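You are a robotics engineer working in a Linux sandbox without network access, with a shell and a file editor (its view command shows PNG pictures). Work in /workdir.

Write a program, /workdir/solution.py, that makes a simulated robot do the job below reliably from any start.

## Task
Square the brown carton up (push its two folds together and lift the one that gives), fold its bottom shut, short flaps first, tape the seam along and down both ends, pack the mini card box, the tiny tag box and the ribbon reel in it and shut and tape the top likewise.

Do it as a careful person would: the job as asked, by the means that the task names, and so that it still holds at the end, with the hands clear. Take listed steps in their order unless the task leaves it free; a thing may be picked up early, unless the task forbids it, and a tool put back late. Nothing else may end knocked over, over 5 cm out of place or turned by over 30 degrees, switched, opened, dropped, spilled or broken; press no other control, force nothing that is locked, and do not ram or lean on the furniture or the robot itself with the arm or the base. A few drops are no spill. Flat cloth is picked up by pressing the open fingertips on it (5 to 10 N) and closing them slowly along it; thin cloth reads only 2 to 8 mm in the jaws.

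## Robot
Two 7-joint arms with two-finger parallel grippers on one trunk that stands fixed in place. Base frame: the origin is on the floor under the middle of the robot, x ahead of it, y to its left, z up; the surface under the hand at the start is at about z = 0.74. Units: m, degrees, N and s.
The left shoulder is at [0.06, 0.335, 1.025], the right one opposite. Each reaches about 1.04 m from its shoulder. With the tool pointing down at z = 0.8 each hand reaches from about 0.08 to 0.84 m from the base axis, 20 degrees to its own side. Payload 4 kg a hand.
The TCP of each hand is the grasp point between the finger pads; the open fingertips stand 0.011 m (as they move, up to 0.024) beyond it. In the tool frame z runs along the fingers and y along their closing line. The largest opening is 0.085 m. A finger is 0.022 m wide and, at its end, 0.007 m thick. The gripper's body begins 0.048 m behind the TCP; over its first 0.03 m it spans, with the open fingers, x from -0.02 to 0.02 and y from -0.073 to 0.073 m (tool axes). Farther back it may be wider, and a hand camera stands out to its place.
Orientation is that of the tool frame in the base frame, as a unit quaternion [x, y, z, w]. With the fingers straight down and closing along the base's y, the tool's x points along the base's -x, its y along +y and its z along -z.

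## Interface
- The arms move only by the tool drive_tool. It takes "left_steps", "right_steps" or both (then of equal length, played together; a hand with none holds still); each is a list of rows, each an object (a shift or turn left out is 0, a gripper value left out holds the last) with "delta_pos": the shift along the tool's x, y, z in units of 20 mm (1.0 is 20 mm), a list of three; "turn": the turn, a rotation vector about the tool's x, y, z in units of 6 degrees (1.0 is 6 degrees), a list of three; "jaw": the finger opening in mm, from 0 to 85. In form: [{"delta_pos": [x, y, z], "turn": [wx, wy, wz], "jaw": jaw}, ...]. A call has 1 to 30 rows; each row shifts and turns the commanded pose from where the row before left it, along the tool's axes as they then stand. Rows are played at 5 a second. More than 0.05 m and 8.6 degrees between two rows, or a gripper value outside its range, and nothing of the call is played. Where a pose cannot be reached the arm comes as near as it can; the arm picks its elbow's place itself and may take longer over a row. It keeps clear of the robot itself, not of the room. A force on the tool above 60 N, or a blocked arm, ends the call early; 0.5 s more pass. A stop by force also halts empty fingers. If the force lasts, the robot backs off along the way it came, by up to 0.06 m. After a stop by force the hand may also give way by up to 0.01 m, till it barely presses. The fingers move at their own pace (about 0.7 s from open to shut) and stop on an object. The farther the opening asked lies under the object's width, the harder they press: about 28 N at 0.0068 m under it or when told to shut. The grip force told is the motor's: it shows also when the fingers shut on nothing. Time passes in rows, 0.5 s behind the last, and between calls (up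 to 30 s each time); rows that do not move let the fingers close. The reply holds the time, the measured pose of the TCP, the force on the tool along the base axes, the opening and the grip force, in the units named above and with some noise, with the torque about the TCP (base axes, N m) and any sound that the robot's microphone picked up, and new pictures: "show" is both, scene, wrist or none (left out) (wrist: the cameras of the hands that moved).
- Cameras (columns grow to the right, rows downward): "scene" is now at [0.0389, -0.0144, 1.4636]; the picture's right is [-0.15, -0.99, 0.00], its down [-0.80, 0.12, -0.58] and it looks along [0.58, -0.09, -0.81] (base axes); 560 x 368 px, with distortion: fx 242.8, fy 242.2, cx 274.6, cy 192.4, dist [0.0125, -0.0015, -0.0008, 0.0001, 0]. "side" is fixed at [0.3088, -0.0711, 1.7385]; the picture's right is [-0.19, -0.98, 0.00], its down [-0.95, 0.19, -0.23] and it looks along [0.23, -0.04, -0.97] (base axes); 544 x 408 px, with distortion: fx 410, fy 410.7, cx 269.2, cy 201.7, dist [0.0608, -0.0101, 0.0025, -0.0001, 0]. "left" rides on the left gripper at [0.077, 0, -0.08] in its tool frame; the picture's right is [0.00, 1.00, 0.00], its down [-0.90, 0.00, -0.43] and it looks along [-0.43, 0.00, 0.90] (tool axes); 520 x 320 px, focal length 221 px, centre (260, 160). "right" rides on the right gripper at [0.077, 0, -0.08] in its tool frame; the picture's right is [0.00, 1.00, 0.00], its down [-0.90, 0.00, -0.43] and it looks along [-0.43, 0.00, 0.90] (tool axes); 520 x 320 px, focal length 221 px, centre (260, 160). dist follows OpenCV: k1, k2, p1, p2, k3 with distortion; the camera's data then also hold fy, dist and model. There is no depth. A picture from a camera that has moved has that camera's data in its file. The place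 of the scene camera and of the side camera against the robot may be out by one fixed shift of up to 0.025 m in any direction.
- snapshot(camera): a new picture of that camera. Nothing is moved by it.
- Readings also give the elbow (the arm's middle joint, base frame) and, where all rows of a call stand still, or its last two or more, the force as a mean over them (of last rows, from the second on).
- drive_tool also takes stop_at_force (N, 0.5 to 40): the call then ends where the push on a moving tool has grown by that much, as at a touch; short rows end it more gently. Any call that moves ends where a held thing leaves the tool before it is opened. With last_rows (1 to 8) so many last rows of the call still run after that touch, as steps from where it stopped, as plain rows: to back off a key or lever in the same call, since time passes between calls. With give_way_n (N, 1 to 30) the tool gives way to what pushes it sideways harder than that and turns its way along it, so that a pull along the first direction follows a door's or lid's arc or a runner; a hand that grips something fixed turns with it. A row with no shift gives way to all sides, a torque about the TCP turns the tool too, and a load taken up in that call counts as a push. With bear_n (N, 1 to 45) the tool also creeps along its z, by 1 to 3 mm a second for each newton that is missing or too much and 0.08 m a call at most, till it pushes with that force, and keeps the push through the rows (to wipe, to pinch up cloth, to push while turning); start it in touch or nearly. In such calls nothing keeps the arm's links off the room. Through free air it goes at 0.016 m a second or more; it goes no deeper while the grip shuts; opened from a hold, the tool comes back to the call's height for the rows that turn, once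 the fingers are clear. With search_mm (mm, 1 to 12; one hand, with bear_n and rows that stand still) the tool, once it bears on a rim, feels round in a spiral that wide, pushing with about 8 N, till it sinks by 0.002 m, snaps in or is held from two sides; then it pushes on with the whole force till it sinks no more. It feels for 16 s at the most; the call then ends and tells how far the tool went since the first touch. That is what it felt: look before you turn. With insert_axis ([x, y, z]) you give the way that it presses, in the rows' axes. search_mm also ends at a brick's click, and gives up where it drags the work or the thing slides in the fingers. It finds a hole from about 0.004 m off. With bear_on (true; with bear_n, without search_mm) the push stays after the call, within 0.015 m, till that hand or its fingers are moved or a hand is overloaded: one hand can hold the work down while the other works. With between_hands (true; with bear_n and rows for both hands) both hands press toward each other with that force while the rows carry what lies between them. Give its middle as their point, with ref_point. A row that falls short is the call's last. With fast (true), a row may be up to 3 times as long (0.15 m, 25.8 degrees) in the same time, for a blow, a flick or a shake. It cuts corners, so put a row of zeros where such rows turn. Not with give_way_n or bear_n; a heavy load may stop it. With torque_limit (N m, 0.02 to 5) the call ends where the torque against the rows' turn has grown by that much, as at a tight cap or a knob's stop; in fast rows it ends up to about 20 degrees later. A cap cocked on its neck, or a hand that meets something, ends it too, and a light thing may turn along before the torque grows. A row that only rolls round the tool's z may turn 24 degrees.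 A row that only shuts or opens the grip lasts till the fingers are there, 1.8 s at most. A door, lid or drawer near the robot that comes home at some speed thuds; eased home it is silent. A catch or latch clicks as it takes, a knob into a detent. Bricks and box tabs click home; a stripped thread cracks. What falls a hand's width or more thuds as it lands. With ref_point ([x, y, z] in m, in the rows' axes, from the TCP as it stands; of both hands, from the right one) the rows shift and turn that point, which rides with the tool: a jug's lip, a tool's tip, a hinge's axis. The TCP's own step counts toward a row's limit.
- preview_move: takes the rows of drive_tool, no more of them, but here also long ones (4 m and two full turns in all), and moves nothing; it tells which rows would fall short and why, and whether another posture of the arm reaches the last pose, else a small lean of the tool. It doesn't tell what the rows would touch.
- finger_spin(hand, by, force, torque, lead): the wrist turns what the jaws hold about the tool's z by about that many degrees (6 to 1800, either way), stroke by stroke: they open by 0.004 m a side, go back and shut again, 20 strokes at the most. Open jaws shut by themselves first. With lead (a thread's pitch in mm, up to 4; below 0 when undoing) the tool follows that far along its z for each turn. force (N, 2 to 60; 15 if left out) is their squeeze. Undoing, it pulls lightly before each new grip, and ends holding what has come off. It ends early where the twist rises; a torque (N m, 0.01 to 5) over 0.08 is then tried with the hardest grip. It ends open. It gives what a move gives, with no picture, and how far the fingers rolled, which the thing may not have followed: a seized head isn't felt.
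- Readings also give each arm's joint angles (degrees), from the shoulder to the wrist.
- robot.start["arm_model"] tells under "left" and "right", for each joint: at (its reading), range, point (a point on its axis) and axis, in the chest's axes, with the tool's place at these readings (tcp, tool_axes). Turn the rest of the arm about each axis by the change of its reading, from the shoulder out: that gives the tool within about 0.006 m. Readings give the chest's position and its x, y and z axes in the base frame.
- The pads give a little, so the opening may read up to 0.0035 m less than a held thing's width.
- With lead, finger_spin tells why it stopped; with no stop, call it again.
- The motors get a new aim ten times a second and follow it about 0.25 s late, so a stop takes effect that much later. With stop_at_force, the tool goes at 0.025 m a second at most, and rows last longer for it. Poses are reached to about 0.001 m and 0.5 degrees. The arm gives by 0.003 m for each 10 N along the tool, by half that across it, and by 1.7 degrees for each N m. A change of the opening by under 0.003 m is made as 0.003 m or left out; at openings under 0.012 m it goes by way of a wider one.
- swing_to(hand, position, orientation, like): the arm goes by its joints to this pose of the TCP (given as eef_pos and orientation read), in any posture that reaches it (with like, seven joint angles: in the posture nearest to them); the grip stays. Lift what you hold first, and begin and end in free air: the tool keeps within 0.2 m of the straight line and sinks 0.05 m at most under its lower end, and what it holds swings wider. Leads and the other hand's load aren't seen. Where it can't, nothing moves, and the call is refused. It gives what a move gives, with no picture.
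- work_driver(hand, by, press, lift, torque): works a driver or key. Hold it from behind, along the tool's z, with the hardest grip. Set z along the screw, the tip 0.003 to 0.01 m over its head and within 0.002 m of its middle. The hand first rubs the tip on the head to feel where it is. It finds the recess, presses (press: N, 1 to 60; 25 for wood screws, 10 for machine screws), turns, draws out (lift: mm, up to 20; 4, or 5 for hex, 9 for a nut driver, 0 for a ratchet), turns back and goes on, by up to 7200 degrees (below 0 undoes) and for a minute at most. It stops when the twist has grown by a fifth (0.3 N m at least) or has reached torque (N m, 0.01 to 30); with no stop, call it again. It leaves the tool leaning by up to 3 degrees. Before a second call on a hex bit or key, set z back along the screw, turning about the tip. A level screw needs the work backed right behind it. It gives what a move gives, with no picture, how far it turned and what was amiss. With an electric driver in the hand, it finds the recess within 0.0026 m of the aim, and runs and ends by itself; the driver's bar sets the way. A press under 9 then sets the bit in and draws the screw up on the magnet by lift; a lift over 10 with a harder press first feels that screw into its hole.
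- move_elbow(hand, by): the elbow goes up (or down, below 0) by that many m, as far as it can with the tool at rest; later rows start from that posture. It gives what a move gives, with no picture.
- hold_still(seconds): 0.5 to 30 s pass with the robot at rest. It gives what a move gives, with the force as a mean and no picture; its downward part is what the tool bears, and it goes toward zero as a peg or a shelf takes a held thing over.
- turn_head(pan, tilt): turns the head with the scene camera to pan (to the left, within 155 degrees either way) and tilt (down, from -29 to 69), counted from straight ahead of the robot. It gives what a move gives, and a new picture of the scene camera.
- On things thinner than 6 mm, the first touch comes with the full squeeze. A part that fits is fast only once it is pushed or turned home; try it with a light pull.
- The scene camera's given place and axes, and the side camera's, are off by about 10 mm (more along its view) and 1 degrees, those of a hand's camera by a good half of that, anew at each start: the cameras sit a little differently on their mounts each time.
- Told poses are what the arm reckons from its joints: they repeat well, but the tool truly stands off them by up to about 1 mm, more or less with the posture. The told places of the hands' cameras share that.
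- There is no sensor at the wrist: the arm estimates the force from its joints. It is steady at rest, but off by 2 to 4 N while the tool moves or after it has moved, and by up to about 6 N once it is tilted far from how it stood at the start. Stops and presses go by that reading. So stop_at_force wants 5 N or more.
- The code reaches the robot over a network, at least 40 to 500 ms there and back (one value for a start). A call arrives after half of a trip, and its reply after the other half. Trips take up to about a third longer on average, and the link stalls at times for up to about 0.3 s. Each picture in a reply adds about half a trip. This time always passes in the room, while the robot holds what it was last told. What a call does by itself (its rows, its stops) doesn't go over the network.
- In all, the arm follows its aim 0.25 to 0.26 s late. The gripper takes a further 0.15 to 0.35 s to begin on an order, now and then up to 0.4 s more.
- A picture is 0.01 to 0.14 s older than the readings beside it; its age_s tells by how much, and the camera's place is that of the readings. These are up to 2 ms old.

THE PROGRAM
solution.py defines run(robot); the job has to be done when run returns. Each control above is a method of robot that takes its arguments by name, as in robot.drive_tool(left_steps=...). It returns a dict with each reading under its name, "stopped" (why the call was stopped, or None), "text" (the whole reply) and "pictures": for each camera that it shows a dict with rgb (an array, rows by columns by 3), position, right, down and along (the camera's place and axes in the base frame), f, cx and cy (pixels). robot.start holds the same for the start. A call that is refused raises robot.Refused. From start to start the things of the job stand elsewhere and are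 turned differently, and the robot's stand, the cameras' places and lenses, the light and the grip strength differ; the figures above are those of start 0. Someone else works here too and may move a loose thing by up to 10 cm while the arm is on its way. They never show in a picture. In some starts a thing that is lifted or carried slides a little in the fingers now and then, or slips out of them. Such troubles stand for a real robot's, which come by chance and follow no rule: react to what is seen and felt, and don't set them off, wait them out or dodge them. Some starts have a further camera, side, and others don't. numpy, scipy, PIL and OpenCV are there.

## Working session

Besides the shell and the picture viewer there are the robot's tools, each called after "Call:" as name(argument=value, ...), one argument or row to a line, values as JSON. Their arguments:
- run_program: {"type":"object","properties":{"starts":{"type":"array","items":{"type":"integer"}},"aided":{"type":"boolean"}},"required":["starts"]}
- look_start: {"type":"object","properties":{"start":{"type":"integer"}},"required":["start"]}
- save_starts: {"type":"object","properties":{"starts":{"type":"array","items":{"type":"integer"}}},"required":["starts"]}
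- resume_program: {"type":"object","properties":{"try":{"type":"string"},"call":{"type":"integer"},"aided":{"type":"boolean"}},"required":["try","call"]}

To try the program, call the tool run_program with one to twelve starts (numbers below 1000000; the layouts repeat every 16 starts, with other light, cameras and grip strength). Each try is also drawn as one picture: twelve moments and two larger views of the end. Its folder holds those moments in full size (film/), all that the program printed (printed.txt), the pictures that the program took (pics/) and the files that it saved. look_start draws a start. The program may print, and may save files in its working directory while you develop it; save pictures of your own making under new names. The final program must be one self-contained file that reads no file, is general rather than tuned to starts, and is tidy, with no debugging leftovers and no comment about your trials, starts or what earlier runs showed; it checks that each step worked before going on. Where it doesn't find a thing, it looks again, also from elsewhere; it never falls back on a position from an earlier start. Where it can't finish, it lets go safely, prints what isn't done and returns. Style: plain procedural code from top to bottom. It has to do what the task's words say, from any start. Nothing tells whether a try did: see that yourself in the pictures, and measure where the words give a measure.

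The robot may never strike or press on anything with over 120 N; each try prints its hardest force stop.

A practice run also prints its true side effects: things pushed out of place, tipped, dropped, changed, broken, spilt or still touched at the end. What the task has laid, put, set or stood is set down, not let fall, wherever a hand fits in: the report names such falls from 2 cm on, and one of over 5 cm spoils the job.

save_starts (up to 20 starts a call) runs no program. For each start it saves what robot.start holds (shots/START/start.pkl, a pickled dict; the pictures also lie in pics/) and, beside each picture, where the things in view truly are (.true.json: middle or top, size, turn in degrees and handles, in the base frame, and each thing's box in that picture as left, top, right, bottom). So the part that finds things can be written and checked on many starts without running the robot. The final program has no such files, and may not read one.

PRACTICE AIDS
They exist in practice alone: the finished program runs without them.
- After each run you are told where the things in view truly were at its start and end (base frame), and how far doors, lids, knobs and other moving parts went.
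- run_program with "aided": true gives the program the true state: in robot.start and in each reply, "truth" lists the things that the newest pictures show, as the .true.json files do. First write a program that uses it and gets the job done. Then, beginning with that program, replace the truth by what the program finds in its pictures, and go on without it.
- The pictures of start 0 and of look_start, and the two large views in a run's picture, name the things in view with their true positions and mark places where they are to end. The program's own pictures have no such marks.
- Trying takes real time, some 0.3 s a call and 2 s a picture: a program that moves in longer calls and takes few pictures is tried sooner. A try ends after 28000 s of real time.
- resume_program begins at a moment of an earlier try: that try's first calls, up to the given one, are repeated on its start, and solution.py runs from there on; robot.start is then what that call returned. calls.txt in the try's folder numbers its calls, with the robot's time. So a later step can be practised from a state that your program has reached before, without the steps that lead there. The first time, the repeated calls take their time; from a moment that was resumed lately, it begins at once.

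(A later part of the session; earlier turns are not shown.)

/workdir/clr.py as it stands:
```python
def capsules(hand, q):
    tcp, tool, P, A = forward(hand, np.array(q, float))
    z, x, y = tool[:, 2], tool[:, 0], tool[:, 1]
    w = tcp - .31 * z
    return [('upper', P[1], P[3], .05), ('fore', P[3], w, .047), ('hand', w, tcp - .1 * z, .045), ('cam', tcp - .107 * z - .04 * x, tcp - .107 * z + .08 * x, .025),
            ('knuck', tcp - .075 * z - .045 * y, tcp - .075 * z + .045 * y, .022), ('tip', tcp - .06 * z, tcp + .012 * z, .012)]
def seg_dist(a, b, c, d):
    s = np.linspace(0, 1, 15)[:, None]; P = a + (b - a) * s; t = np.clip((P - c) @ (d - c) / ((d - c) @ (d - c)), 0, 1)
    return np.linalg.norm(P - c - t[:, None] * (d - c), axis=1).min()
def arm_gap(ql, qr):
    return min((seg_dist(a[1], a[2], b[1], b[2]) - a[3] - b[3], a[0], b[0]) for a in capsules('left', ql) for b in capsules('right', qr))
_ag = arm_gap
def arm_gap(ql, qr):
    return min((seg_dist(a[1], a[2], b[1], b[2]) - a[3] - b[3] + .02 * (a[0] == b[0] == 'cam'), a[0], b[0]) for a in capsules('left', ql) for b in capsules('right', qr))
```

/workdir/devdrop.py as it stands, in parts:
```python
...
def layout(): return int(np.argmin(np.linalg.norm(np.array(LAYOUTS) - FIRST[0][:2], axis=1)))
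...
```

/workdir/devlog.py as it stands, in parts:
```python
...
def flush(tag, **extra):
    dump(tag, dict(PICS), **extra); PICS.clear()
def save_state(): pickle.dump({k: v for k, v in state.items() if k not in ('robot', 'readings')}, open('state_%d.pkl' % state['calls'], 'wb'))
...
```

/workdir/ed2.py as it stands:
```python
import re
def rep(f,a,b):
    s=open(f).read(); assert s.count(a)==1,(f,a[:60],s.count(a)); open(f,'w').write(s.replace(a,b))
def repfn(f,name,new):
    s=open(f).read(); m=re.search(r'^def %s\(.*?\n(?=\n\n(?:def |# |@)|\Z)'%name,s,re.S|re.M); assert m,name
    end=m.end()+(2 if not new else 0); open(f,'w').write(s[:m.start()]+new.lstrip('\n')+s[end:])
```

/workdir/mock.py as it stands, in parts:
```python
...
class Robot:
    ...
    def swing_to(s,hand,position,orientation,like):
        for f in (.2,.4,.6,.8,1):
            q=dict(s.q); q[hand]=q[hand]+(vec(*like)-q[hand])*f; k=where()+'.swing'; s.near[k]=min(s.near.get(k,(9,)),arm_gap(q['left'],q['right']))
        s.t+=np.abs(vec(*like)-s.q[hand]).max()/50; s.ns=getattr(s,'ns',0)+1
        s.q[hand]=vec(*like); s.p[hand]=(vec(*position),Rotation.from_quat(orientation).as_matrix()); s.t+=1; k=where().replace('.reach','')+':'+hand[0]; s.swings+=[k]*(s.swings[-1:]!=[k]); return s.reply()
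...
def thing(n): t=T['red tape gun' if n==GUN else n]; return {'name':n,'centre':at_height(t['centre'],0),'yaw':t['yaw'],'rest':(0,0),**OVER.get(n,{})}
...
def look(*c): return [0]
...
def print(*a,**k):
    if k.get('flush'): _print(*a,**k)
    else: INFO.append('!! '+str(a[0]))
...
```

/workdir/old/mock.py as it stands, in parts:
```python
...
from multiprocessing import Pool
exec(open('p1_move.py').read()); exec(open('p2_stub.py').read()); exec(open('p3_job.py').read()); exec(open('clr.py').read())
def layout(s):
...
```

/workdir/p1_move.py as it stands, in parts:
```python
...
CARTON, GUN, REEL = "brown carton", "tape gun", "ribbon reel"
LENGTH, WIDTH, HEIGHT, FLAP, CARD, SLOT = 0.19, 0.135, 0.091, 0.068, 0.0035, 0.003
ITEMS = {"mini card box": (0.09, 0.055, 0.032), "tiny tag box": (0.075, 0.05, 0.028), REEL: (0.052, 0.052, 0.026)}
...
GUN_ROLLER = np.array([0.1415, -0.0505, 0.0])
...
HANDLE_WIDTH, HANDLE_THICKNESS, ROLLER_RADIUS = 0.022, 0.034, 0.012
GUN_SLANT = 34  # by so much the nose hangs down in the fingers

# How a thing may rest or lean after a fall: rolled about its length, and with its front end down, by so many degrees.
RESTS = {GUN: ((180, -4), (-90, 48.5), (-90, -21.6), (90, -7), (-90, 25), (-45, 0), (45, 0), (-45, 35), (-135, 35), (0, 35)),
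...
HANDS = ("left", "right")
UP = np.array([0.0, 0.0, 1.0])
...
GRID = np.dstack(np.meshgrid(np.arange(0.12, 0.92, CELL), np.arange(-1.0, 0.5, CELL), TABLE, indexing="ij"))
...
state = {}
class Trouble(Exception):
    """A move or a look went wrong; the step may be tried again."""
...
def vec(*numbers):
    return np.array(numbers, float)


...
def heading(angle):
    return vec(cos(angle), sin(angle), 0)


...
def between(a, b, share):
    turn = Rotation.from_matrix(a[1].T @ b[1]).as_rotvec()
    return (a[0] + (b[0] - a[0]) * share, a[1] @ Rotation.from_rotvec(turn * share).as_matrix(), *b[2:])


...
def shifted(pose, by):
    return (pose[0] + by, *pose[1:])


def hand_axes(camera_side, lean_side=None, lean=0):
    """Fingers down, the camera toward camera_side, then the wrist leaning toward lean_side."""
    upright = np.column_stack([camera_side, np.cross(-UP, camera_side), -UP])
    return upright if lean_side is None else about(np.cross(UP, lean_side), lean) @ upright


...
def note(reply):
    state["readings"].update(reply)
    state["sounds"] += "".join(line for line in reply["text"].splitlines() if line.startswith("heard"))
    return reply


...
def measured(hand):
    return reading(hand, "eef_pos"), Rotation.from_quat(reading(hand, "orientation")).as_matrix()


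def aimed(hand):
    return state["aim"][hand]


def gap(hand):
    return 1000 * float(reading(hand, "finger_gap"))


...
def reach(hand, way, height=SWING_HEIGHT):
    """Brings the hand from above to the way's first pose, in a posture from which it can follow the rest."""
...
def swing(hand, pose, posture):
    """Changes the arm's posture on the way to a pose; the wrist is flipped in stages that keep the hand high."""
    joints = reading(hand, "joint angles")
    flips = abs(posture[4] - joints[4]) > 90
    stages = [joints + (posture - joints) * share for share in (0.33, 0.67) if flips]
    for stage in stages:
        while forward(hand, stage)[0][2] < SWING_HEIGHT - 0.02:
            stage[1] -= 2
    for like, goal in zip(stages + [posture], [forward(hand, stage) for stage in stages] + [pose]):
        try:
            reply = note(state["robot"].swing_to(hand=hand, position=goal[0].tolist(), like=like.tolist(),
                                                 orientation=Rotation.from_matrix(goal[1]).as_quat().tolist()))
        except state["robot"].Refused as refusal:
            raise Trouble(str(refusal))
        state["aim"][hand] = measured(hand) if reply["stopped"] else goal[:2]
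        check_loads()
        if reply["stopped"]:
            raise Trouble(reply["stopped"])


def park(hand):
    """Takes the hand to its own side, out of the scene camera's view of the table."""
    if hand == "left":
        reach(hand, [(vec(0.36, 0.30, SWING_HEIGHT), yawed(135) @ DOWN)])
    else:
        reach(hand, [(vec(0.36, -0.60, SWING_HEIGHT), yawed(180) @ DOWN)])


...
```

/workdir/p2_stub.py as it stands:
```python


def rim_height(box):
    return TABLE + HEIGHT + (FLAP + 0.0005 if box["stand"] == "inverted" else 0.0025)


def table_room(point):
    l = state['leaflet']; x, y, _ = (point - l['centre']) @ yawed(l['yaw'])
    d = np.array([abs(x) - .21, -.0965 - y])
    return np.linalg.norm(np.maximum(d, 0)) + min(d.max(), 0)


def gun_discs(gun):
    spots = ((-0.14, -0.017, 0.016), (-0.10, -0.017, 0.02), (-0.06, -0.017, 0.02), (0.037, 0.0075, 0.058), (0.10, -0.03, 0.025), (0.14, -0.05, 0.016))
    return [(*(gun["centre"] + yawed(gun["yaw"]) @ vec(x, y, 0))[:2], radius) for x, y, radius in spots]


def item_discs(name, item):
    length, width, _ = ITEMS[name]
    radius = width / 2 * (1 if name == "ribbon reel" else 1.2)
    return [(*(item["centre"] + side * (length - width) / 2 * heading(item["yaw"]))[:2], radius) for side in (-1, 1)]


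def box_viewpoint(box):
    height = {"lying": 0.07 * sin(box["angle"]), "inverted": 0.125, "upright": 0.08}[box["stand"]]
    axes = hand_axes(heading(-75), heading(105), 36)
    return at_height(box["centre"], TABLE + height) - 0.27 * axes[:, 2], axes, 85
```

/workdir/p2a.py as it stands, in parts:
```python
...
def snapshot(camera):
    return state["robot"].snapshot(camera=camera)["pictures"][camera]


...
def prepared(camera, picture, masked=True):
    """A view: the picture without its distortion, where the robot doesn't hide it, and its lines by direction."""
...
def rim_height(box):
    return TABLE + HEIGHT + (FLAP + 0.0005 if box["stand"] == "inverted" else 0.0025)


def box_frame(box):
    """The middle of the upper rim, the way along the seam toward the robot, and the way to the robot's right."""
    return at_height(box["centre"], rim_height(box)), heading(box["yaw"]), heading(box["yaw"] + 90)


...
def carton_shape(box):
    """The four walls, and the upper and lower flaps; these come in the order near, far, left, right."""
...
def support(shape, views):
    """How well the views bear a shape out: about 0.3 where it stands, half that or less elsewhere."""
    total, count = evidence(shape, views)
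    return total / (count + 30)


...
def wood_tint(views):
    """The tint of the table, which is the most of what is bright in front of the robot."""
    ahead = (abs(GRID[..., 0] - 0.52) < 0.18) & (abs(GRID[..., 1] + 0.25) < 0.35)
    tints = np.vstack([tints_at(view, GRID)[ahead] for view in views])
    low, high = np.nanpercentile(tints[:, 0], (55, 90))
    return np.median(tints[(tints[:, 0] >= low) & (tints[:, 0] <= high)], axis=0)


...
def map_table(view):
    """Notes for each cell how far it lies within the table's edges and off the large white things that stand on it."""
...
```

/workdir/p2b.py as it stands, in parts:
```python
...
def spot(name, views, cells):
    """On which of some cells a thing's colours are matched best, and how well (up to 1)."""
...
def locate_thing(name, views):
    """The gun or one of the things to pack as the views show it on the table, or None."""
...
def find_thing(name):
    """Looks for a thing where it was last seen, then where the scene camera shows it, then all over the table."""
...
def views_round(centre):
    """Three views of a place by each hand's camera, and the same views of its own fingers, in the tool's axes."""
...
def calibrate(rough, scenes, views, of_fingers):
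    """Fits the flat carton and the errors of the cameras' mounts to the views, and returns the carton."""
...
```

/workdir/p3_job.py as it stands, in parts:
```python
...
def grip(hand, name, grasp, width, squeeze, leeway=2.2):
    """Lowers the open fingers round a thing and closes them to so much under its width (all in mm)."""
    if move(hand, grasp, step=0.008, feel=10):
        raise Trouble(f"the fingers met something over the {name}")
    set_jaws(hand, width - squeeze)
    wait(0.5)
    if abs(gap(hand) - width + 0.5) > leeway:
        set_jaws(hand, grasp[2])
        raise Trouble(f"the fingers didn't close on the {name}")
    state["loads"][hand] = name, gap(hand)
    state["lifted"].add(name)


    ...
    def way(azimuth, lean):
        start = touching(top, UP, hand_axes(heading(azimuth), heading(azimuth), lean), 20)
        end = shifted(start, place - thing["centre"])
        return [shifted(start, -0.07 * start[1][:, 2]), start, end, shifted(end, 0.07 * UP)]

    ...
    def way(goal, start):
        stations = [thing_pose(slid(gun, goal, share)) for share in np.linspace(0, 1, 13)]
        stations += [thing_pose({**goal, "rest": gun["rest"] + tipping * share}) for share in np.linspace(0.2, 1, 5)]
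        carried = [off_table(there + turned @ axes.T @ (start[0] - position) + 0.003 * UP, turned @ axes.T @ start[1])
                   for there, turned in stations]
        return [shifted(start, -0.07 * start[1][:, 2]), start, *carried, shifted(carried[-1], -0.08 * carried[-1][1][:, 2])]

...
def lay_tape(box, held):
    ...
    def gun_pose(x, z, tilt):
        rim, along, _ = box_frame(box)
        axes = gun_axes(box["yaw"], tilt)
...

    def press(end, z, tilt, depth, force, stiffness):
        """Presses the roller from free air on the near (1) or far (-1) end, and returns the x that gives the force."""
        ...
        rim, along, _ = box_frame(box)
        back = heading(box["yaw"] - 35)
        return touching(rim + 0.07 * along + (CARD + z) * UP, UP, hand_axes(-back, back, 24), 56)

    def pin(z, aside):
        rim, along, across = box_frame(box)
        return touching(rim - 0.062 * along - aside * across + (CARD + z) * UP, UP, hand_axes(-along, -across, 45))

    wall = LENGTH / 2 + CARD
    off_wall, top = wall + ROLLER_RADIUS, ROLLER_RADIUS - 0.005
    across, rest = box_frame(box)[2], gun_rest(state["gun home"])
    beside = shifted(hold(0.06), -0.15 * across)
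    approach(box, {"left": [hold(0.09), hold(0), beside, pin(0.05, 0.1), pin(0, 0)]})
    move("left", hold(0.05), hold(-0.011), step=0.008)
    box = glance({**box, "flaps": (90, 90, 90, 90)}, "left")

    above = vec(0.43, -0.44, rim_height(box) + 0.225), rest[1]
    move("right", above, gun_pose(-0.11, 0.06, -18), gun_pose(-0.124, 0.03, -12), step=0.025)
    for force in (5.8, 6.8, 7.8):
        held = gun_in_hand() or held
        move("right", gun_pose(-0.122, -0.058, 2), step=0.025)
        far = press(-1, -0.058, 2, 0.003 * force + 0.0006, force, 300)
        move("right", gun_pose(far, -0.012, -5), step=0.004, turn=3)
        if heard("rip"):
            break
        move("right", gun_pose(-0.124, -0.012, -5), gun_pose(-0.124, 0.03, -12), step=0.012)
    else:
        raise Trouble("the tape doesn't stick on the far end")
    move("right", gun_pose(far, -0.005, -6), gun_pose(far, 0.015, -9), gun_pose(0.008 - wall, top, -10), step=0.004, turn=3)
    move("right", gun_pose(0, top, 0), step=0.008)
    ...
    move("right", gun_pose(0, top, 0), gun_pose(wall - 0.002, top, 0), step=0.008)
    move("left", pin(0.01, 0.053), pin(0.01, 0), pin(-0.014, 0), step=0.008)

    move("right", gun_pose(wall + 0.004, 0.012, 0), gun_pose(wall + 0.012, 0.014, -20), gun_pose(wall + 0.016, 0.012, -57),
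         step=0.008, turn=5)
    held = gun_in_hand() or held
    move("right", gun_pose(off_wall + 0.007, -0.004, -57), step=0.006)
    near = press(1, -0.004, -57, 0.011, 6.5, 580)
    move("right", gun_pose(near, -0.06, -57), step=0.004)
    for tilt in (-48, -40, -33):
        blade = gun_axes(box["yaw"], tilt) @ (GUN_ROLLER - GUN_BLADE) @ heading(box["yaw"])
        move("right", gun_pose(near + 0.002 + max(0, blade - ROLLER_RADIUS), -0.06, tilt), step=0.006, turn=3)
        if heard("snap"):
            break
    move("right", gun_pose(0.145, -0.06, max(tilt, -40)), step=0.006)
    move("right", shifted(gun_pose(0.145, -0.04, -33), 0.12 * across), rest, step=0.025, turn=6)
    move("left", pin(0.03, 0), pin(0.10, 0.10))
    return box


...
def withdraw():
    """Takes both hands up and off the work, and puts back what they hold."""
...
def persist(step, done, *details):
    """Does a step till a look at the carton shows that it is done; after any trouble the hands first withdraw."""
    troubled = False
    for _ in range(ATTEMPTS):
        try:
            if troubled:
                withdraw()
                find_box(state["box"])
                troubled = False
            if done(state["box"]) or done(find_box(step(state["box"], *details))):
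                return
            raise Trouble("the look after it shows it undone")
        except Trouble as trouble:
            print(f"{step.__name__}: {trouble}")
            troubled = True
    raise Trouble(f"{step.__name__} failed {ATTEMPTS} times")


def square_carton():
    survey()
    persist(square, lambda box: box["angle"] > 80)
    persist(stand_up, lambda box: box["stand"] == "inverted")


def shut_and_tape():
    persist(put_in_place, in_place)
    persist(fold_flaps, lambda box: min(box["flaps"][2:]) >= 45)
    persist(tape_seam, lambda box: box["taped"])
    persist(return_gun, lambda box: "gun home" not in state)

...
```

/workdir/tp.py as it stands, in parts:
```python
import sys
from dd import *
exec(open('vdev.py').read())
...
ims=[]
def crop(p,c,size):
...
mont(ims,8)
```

View /workdir/tmp/v.png

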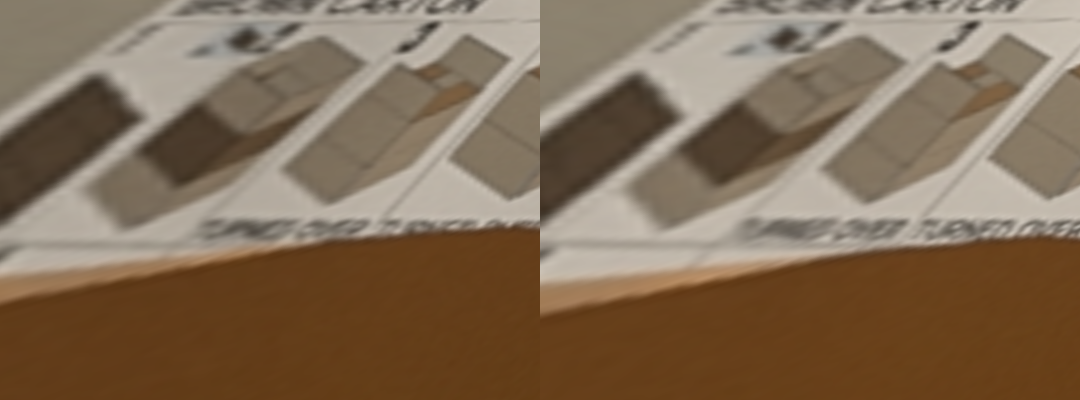

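```bash
cd /workdir
python3 - <<'EOF'
from ed2 import rep, repfn
f='p3_job.py'
rep(f,'''    state["loads"][hand] = name, gap(hand)''','''    state["loads"][hand] = name, min(gap(hand), width)''')
rep(f,'''gun_pose(-0.122, -0.058, 2)''','''gun_pose(-0.122, -tab, 2)''')
rep(f,'''press(-1, -0.058, 2,''','''press(-1, -tab, 2,''')
rep(f,'''    move("right", gun_pose(near, -0.06, -57), step=0.004)''','''    move("right", gun_pose(near, -tab - 0.002, -57), step=0.004)''')
rep(f,'''ROLLER_RADIUS), -0.06, tilt)''','''ROLLER_RADIUS), -tab - 0.002, tilt)''')
rep(f,'''gun_pose(0.145, -0.06, max(tilt, -40))''','''gun_pose(0.145, -tab - 0.002, max(tilt, -40))''')
rep(f,'''    wall = LENGTH / 2 + CARD
    off_wall''','''    wall, tab = LENGTH / 2 + CARD, TABS[box["stand"]]
    off_wall''')
rep(f,'''        except Trouble as trouble:
            print(f"{step.__name__}: {trouble}")''','''        except (Trouble, state["robot"].Refused) as trouble:
            print(f"{step.__name__}: {trouble}")''')
rep(f,'''def square_carton():
    survey()
''','''def square_carton():
    for pan, tilt in ((-12, 54), (-12, 54), (-22, 58), (-4, 50)):
        try:
            survey(pan, tilt)
            break
        except (Trouble, state["robot"].Refused) as trouble:
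            print(f"survey: {trouble}")
            withdraw()
    else:
        raise Trouble("the things on the table can't be made out")
''')
rep(f,'''    except Trouble as trouble:
        print(f"Given up''','''    except Exception as trouble:
        print(f"Given up''')
rep(f,'''        except Trouble as trouble:
            print(f"Clearing''','''        except (Trouble, robot.Refused) as trouble:
            print(f"Clearing''')
f='p1_move.py'
rep(f,'''GUN_SLANT = 34  # by so much the nose hangs down in the fingers
''','''GUN_SLANT = 34  # by so much the nose hangs down in the fingers
TABS = {"inverted": 0.058, "upright": 0.058}  # how far the tape runs down the ends
''')
rep(f,'''        try:
            reply = note(state["robot"].swing_to(hand=hand, position=goal[0].tolist(), like=like.tolist(),
                                                 orientation=Rotation.from_matrix(goal[1]).as_quat().tolist()))
        except state["robot"].Refused as refusal:
            raise Trouble(str(refusal))
''','''        reply = note(state["robot"].swing_to(hand=hand, position=goal[0].tolist(), like=like.tolist(),
                                             orientation=Rotation.from_matrix(goal[1]).as_quat().tolist()))
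''')
repfn('p2b.py','survey','''
def survey(pan, tilt):
    """Maps the table and finds the flat carton, whose edges also tell how the cameras truly sit, and the other things."""
    state["mounts"] = {camera: np.zeros(6) for camera in ("scene", *HANDS)}
    for hand in HANDS:
        park(hand)
    scenes = [prepared("scene", note(state["robot"].turn_head(pan=pan, tilt=tilt))["pictures"]["scene"])]
    state["wood"] = {"scene": wood_tint(scenes)}
    map_table(scenes[0])
    rough = spot(CARTON, scenes, (state["room"] > 0.06) & (GRID[..., 0] < 0.75))
    views, of_fingers = views_round(rough["centre"])
    scenes += look("scene")
    flat = state["box"] = calibrate(rough, scenes, views, of_fingers)
    if min(support(carton_shape(flat), [view]) for view in scenes + views) < 0.12:
        raise Trouble("the flat carton can't be made out")
    state["wood"].update({hand: wood_tint([view for view in views if view["camera"] == hand]) for hand in HANDS})
    map_table(scenes[-1])
    for name in (GUN, *ITEMS):
        if not locate_thing(name, scenes[-1:] + views[1::3]):
            find_thing(name)
''')
EOF
cat > devtape.py <<'EOF'


# ================= dev: tape tabs, close-ups, forced drags
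BOTTOM = {0: .040, 1: .046, 3: .052, 4: .058, 5: .052, 6: .046, 7: .052, 8: .052, 9: .040, 10: .052, 11: .052, 13: .052}
DRAGS = {5: 'mtr', 6: 'mtr', 7: 'mtr', 8: 'mtr', 10: 'mtr', 11: 'mtr'}
PLAN = {0: [('ribbon', .3)], 1: [('mini', .3), ('ribbon', .2)], 3: [('tiny', .25)], 4: [('ribbon', .4), ('tiny', .35)], 9: [('mini', .4)], 13: [('mini', .25), ('tiny', .2), ('ribbon', .3)]}
pack_things = _pack_things
_lay_tape = lay_tape; _move = move
def lay_tape(box, held):
    TABS['inverted'] = BOTTOM[layout()]; print('>> tab', box['stand'], TABS[box['stand']])
    return _lay_tape(box, held)
def move(hand, *way, **kw):
    a = aimed(hand)
    if sys._getframe(1).f_code.co_name == 'lay_tape' and hand == 'right' and len(way) == 1 and kw.get('step') == .004 and abs(way[0][0][2] - a[0][2]) > .02 and state['box']['stand'] == 'upright' and layout() in (0, 1, 3, 4, 5):
        f = sys._getframe(1).f_locals; n = 16; S = ''; out = []
        for i in range(n):
            _move(hand, between(a, way[0], (i + 1) / n), **kw); S += state['sounds']; p, R = measured('right')
            z = (p - R @ f['held']['tool'].T @ (f['held']['grip'] - GUN_ROLLER))[2] - rim_height(state['box'])
            if state['sounds']: out.append('%.0f:%s' % (z * 1000, state['sounds'][7:].replace(', ', '+')))
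        print('>> wall', ' '.join(out)); state['sounds'] = S; return False
    return _move(hand, *way, **kw)
_grasp_for = grasp_for; DRAGGED = set()
def grasp_for(item, box):
    if item['name'][0] in DRAGS.get(layout(), '') and item['name'] not in DRAGGED: DRAGGED.add(item['name']); return None
    return _grasp_for(item, box)
_drag = drag
def drag(hand, thing, place, box):
    save_state(); print('>> #%d drag' % state['calls'], thing['name'], thing['centre'][:2].round(3), np.round(thing['rest']), '->', place[:2].round(3)); _drag(hand, thing, place, box)
_tip_over = tip_over
def tip_over(item, box):
    save_state(); r = _tip_over(item, box); print('>> #%d tip_over' % state['calls'], item['name'], np.round(item['rest']), r); return r
def ends(tag):
    rim, along, _ = box_frame(state['box'])
    for end in (1, -1):
        pose = (rim + end * .145 * along + .04 * UP, hand_axes(end * along), 85)
        if end < 0 and layout() in (7, 10): continue
        try: reach('right', [pose]); snapshot('right'); flush('end', box=state['box'], end=end, mounts=state['mounts'])
        except Trouble as e: print('>> end view', e)
    park('right')
_shut_and_tape = shut_and_tape
def shut_and_tape():
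    _shut_and_tape(); park('left'); ends('end')
_survey = survey
def survey(*a):
    _survey(*a)
    if layout() in (1, 3, 8, 11):
        t = TRUTH['carton leaflet']; out = heading(t['yaw'] + 90); hand = 'left' if t['centre'][1] > -.1 else 'right'
        for side, dz in ((.11, .04), (.09, -.04)):
            target = vec(*t['centre']) + side * heading(t['yaw']) + dz * (UP + .5 * out); R = hand_axes(out, -out, 75 if dz > 0 else 62)
            pose = (target - R @ vec(-.43, 0, .9) * .18 - R @ vec(.077, 0, -.08), R, 85)
            try: reach(hand, [shifted(pose, -.06 * out), pose]); move(hand, pose, step=.01, feel=6); snapshot(hand); flush('leaflet'); move(hand, shifted(pose, -.08 * out))
            except Trouble as e: print('>> leaflet view', e)
        park(hand)
EOF
./mk.sh p1_move.py p2a.py p2b.py p3_job.py devlog.py devdrop.py devtape.py && python3 -c "import ast;ast.parse(open('solution.py').read())" && grep -n 'survey' mock.py | cut -c1-160; grep -n "def move\b\|def move(" solution.py
```

```text
50:def survey():
321:def move(hand, *way, **options):
2235:def move(hand, *way, **kw):
```

```bash
cd /workdir && sed -i 's/^def survey():/def survey(*_):/' mock.py
```

```text
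(no output)
```

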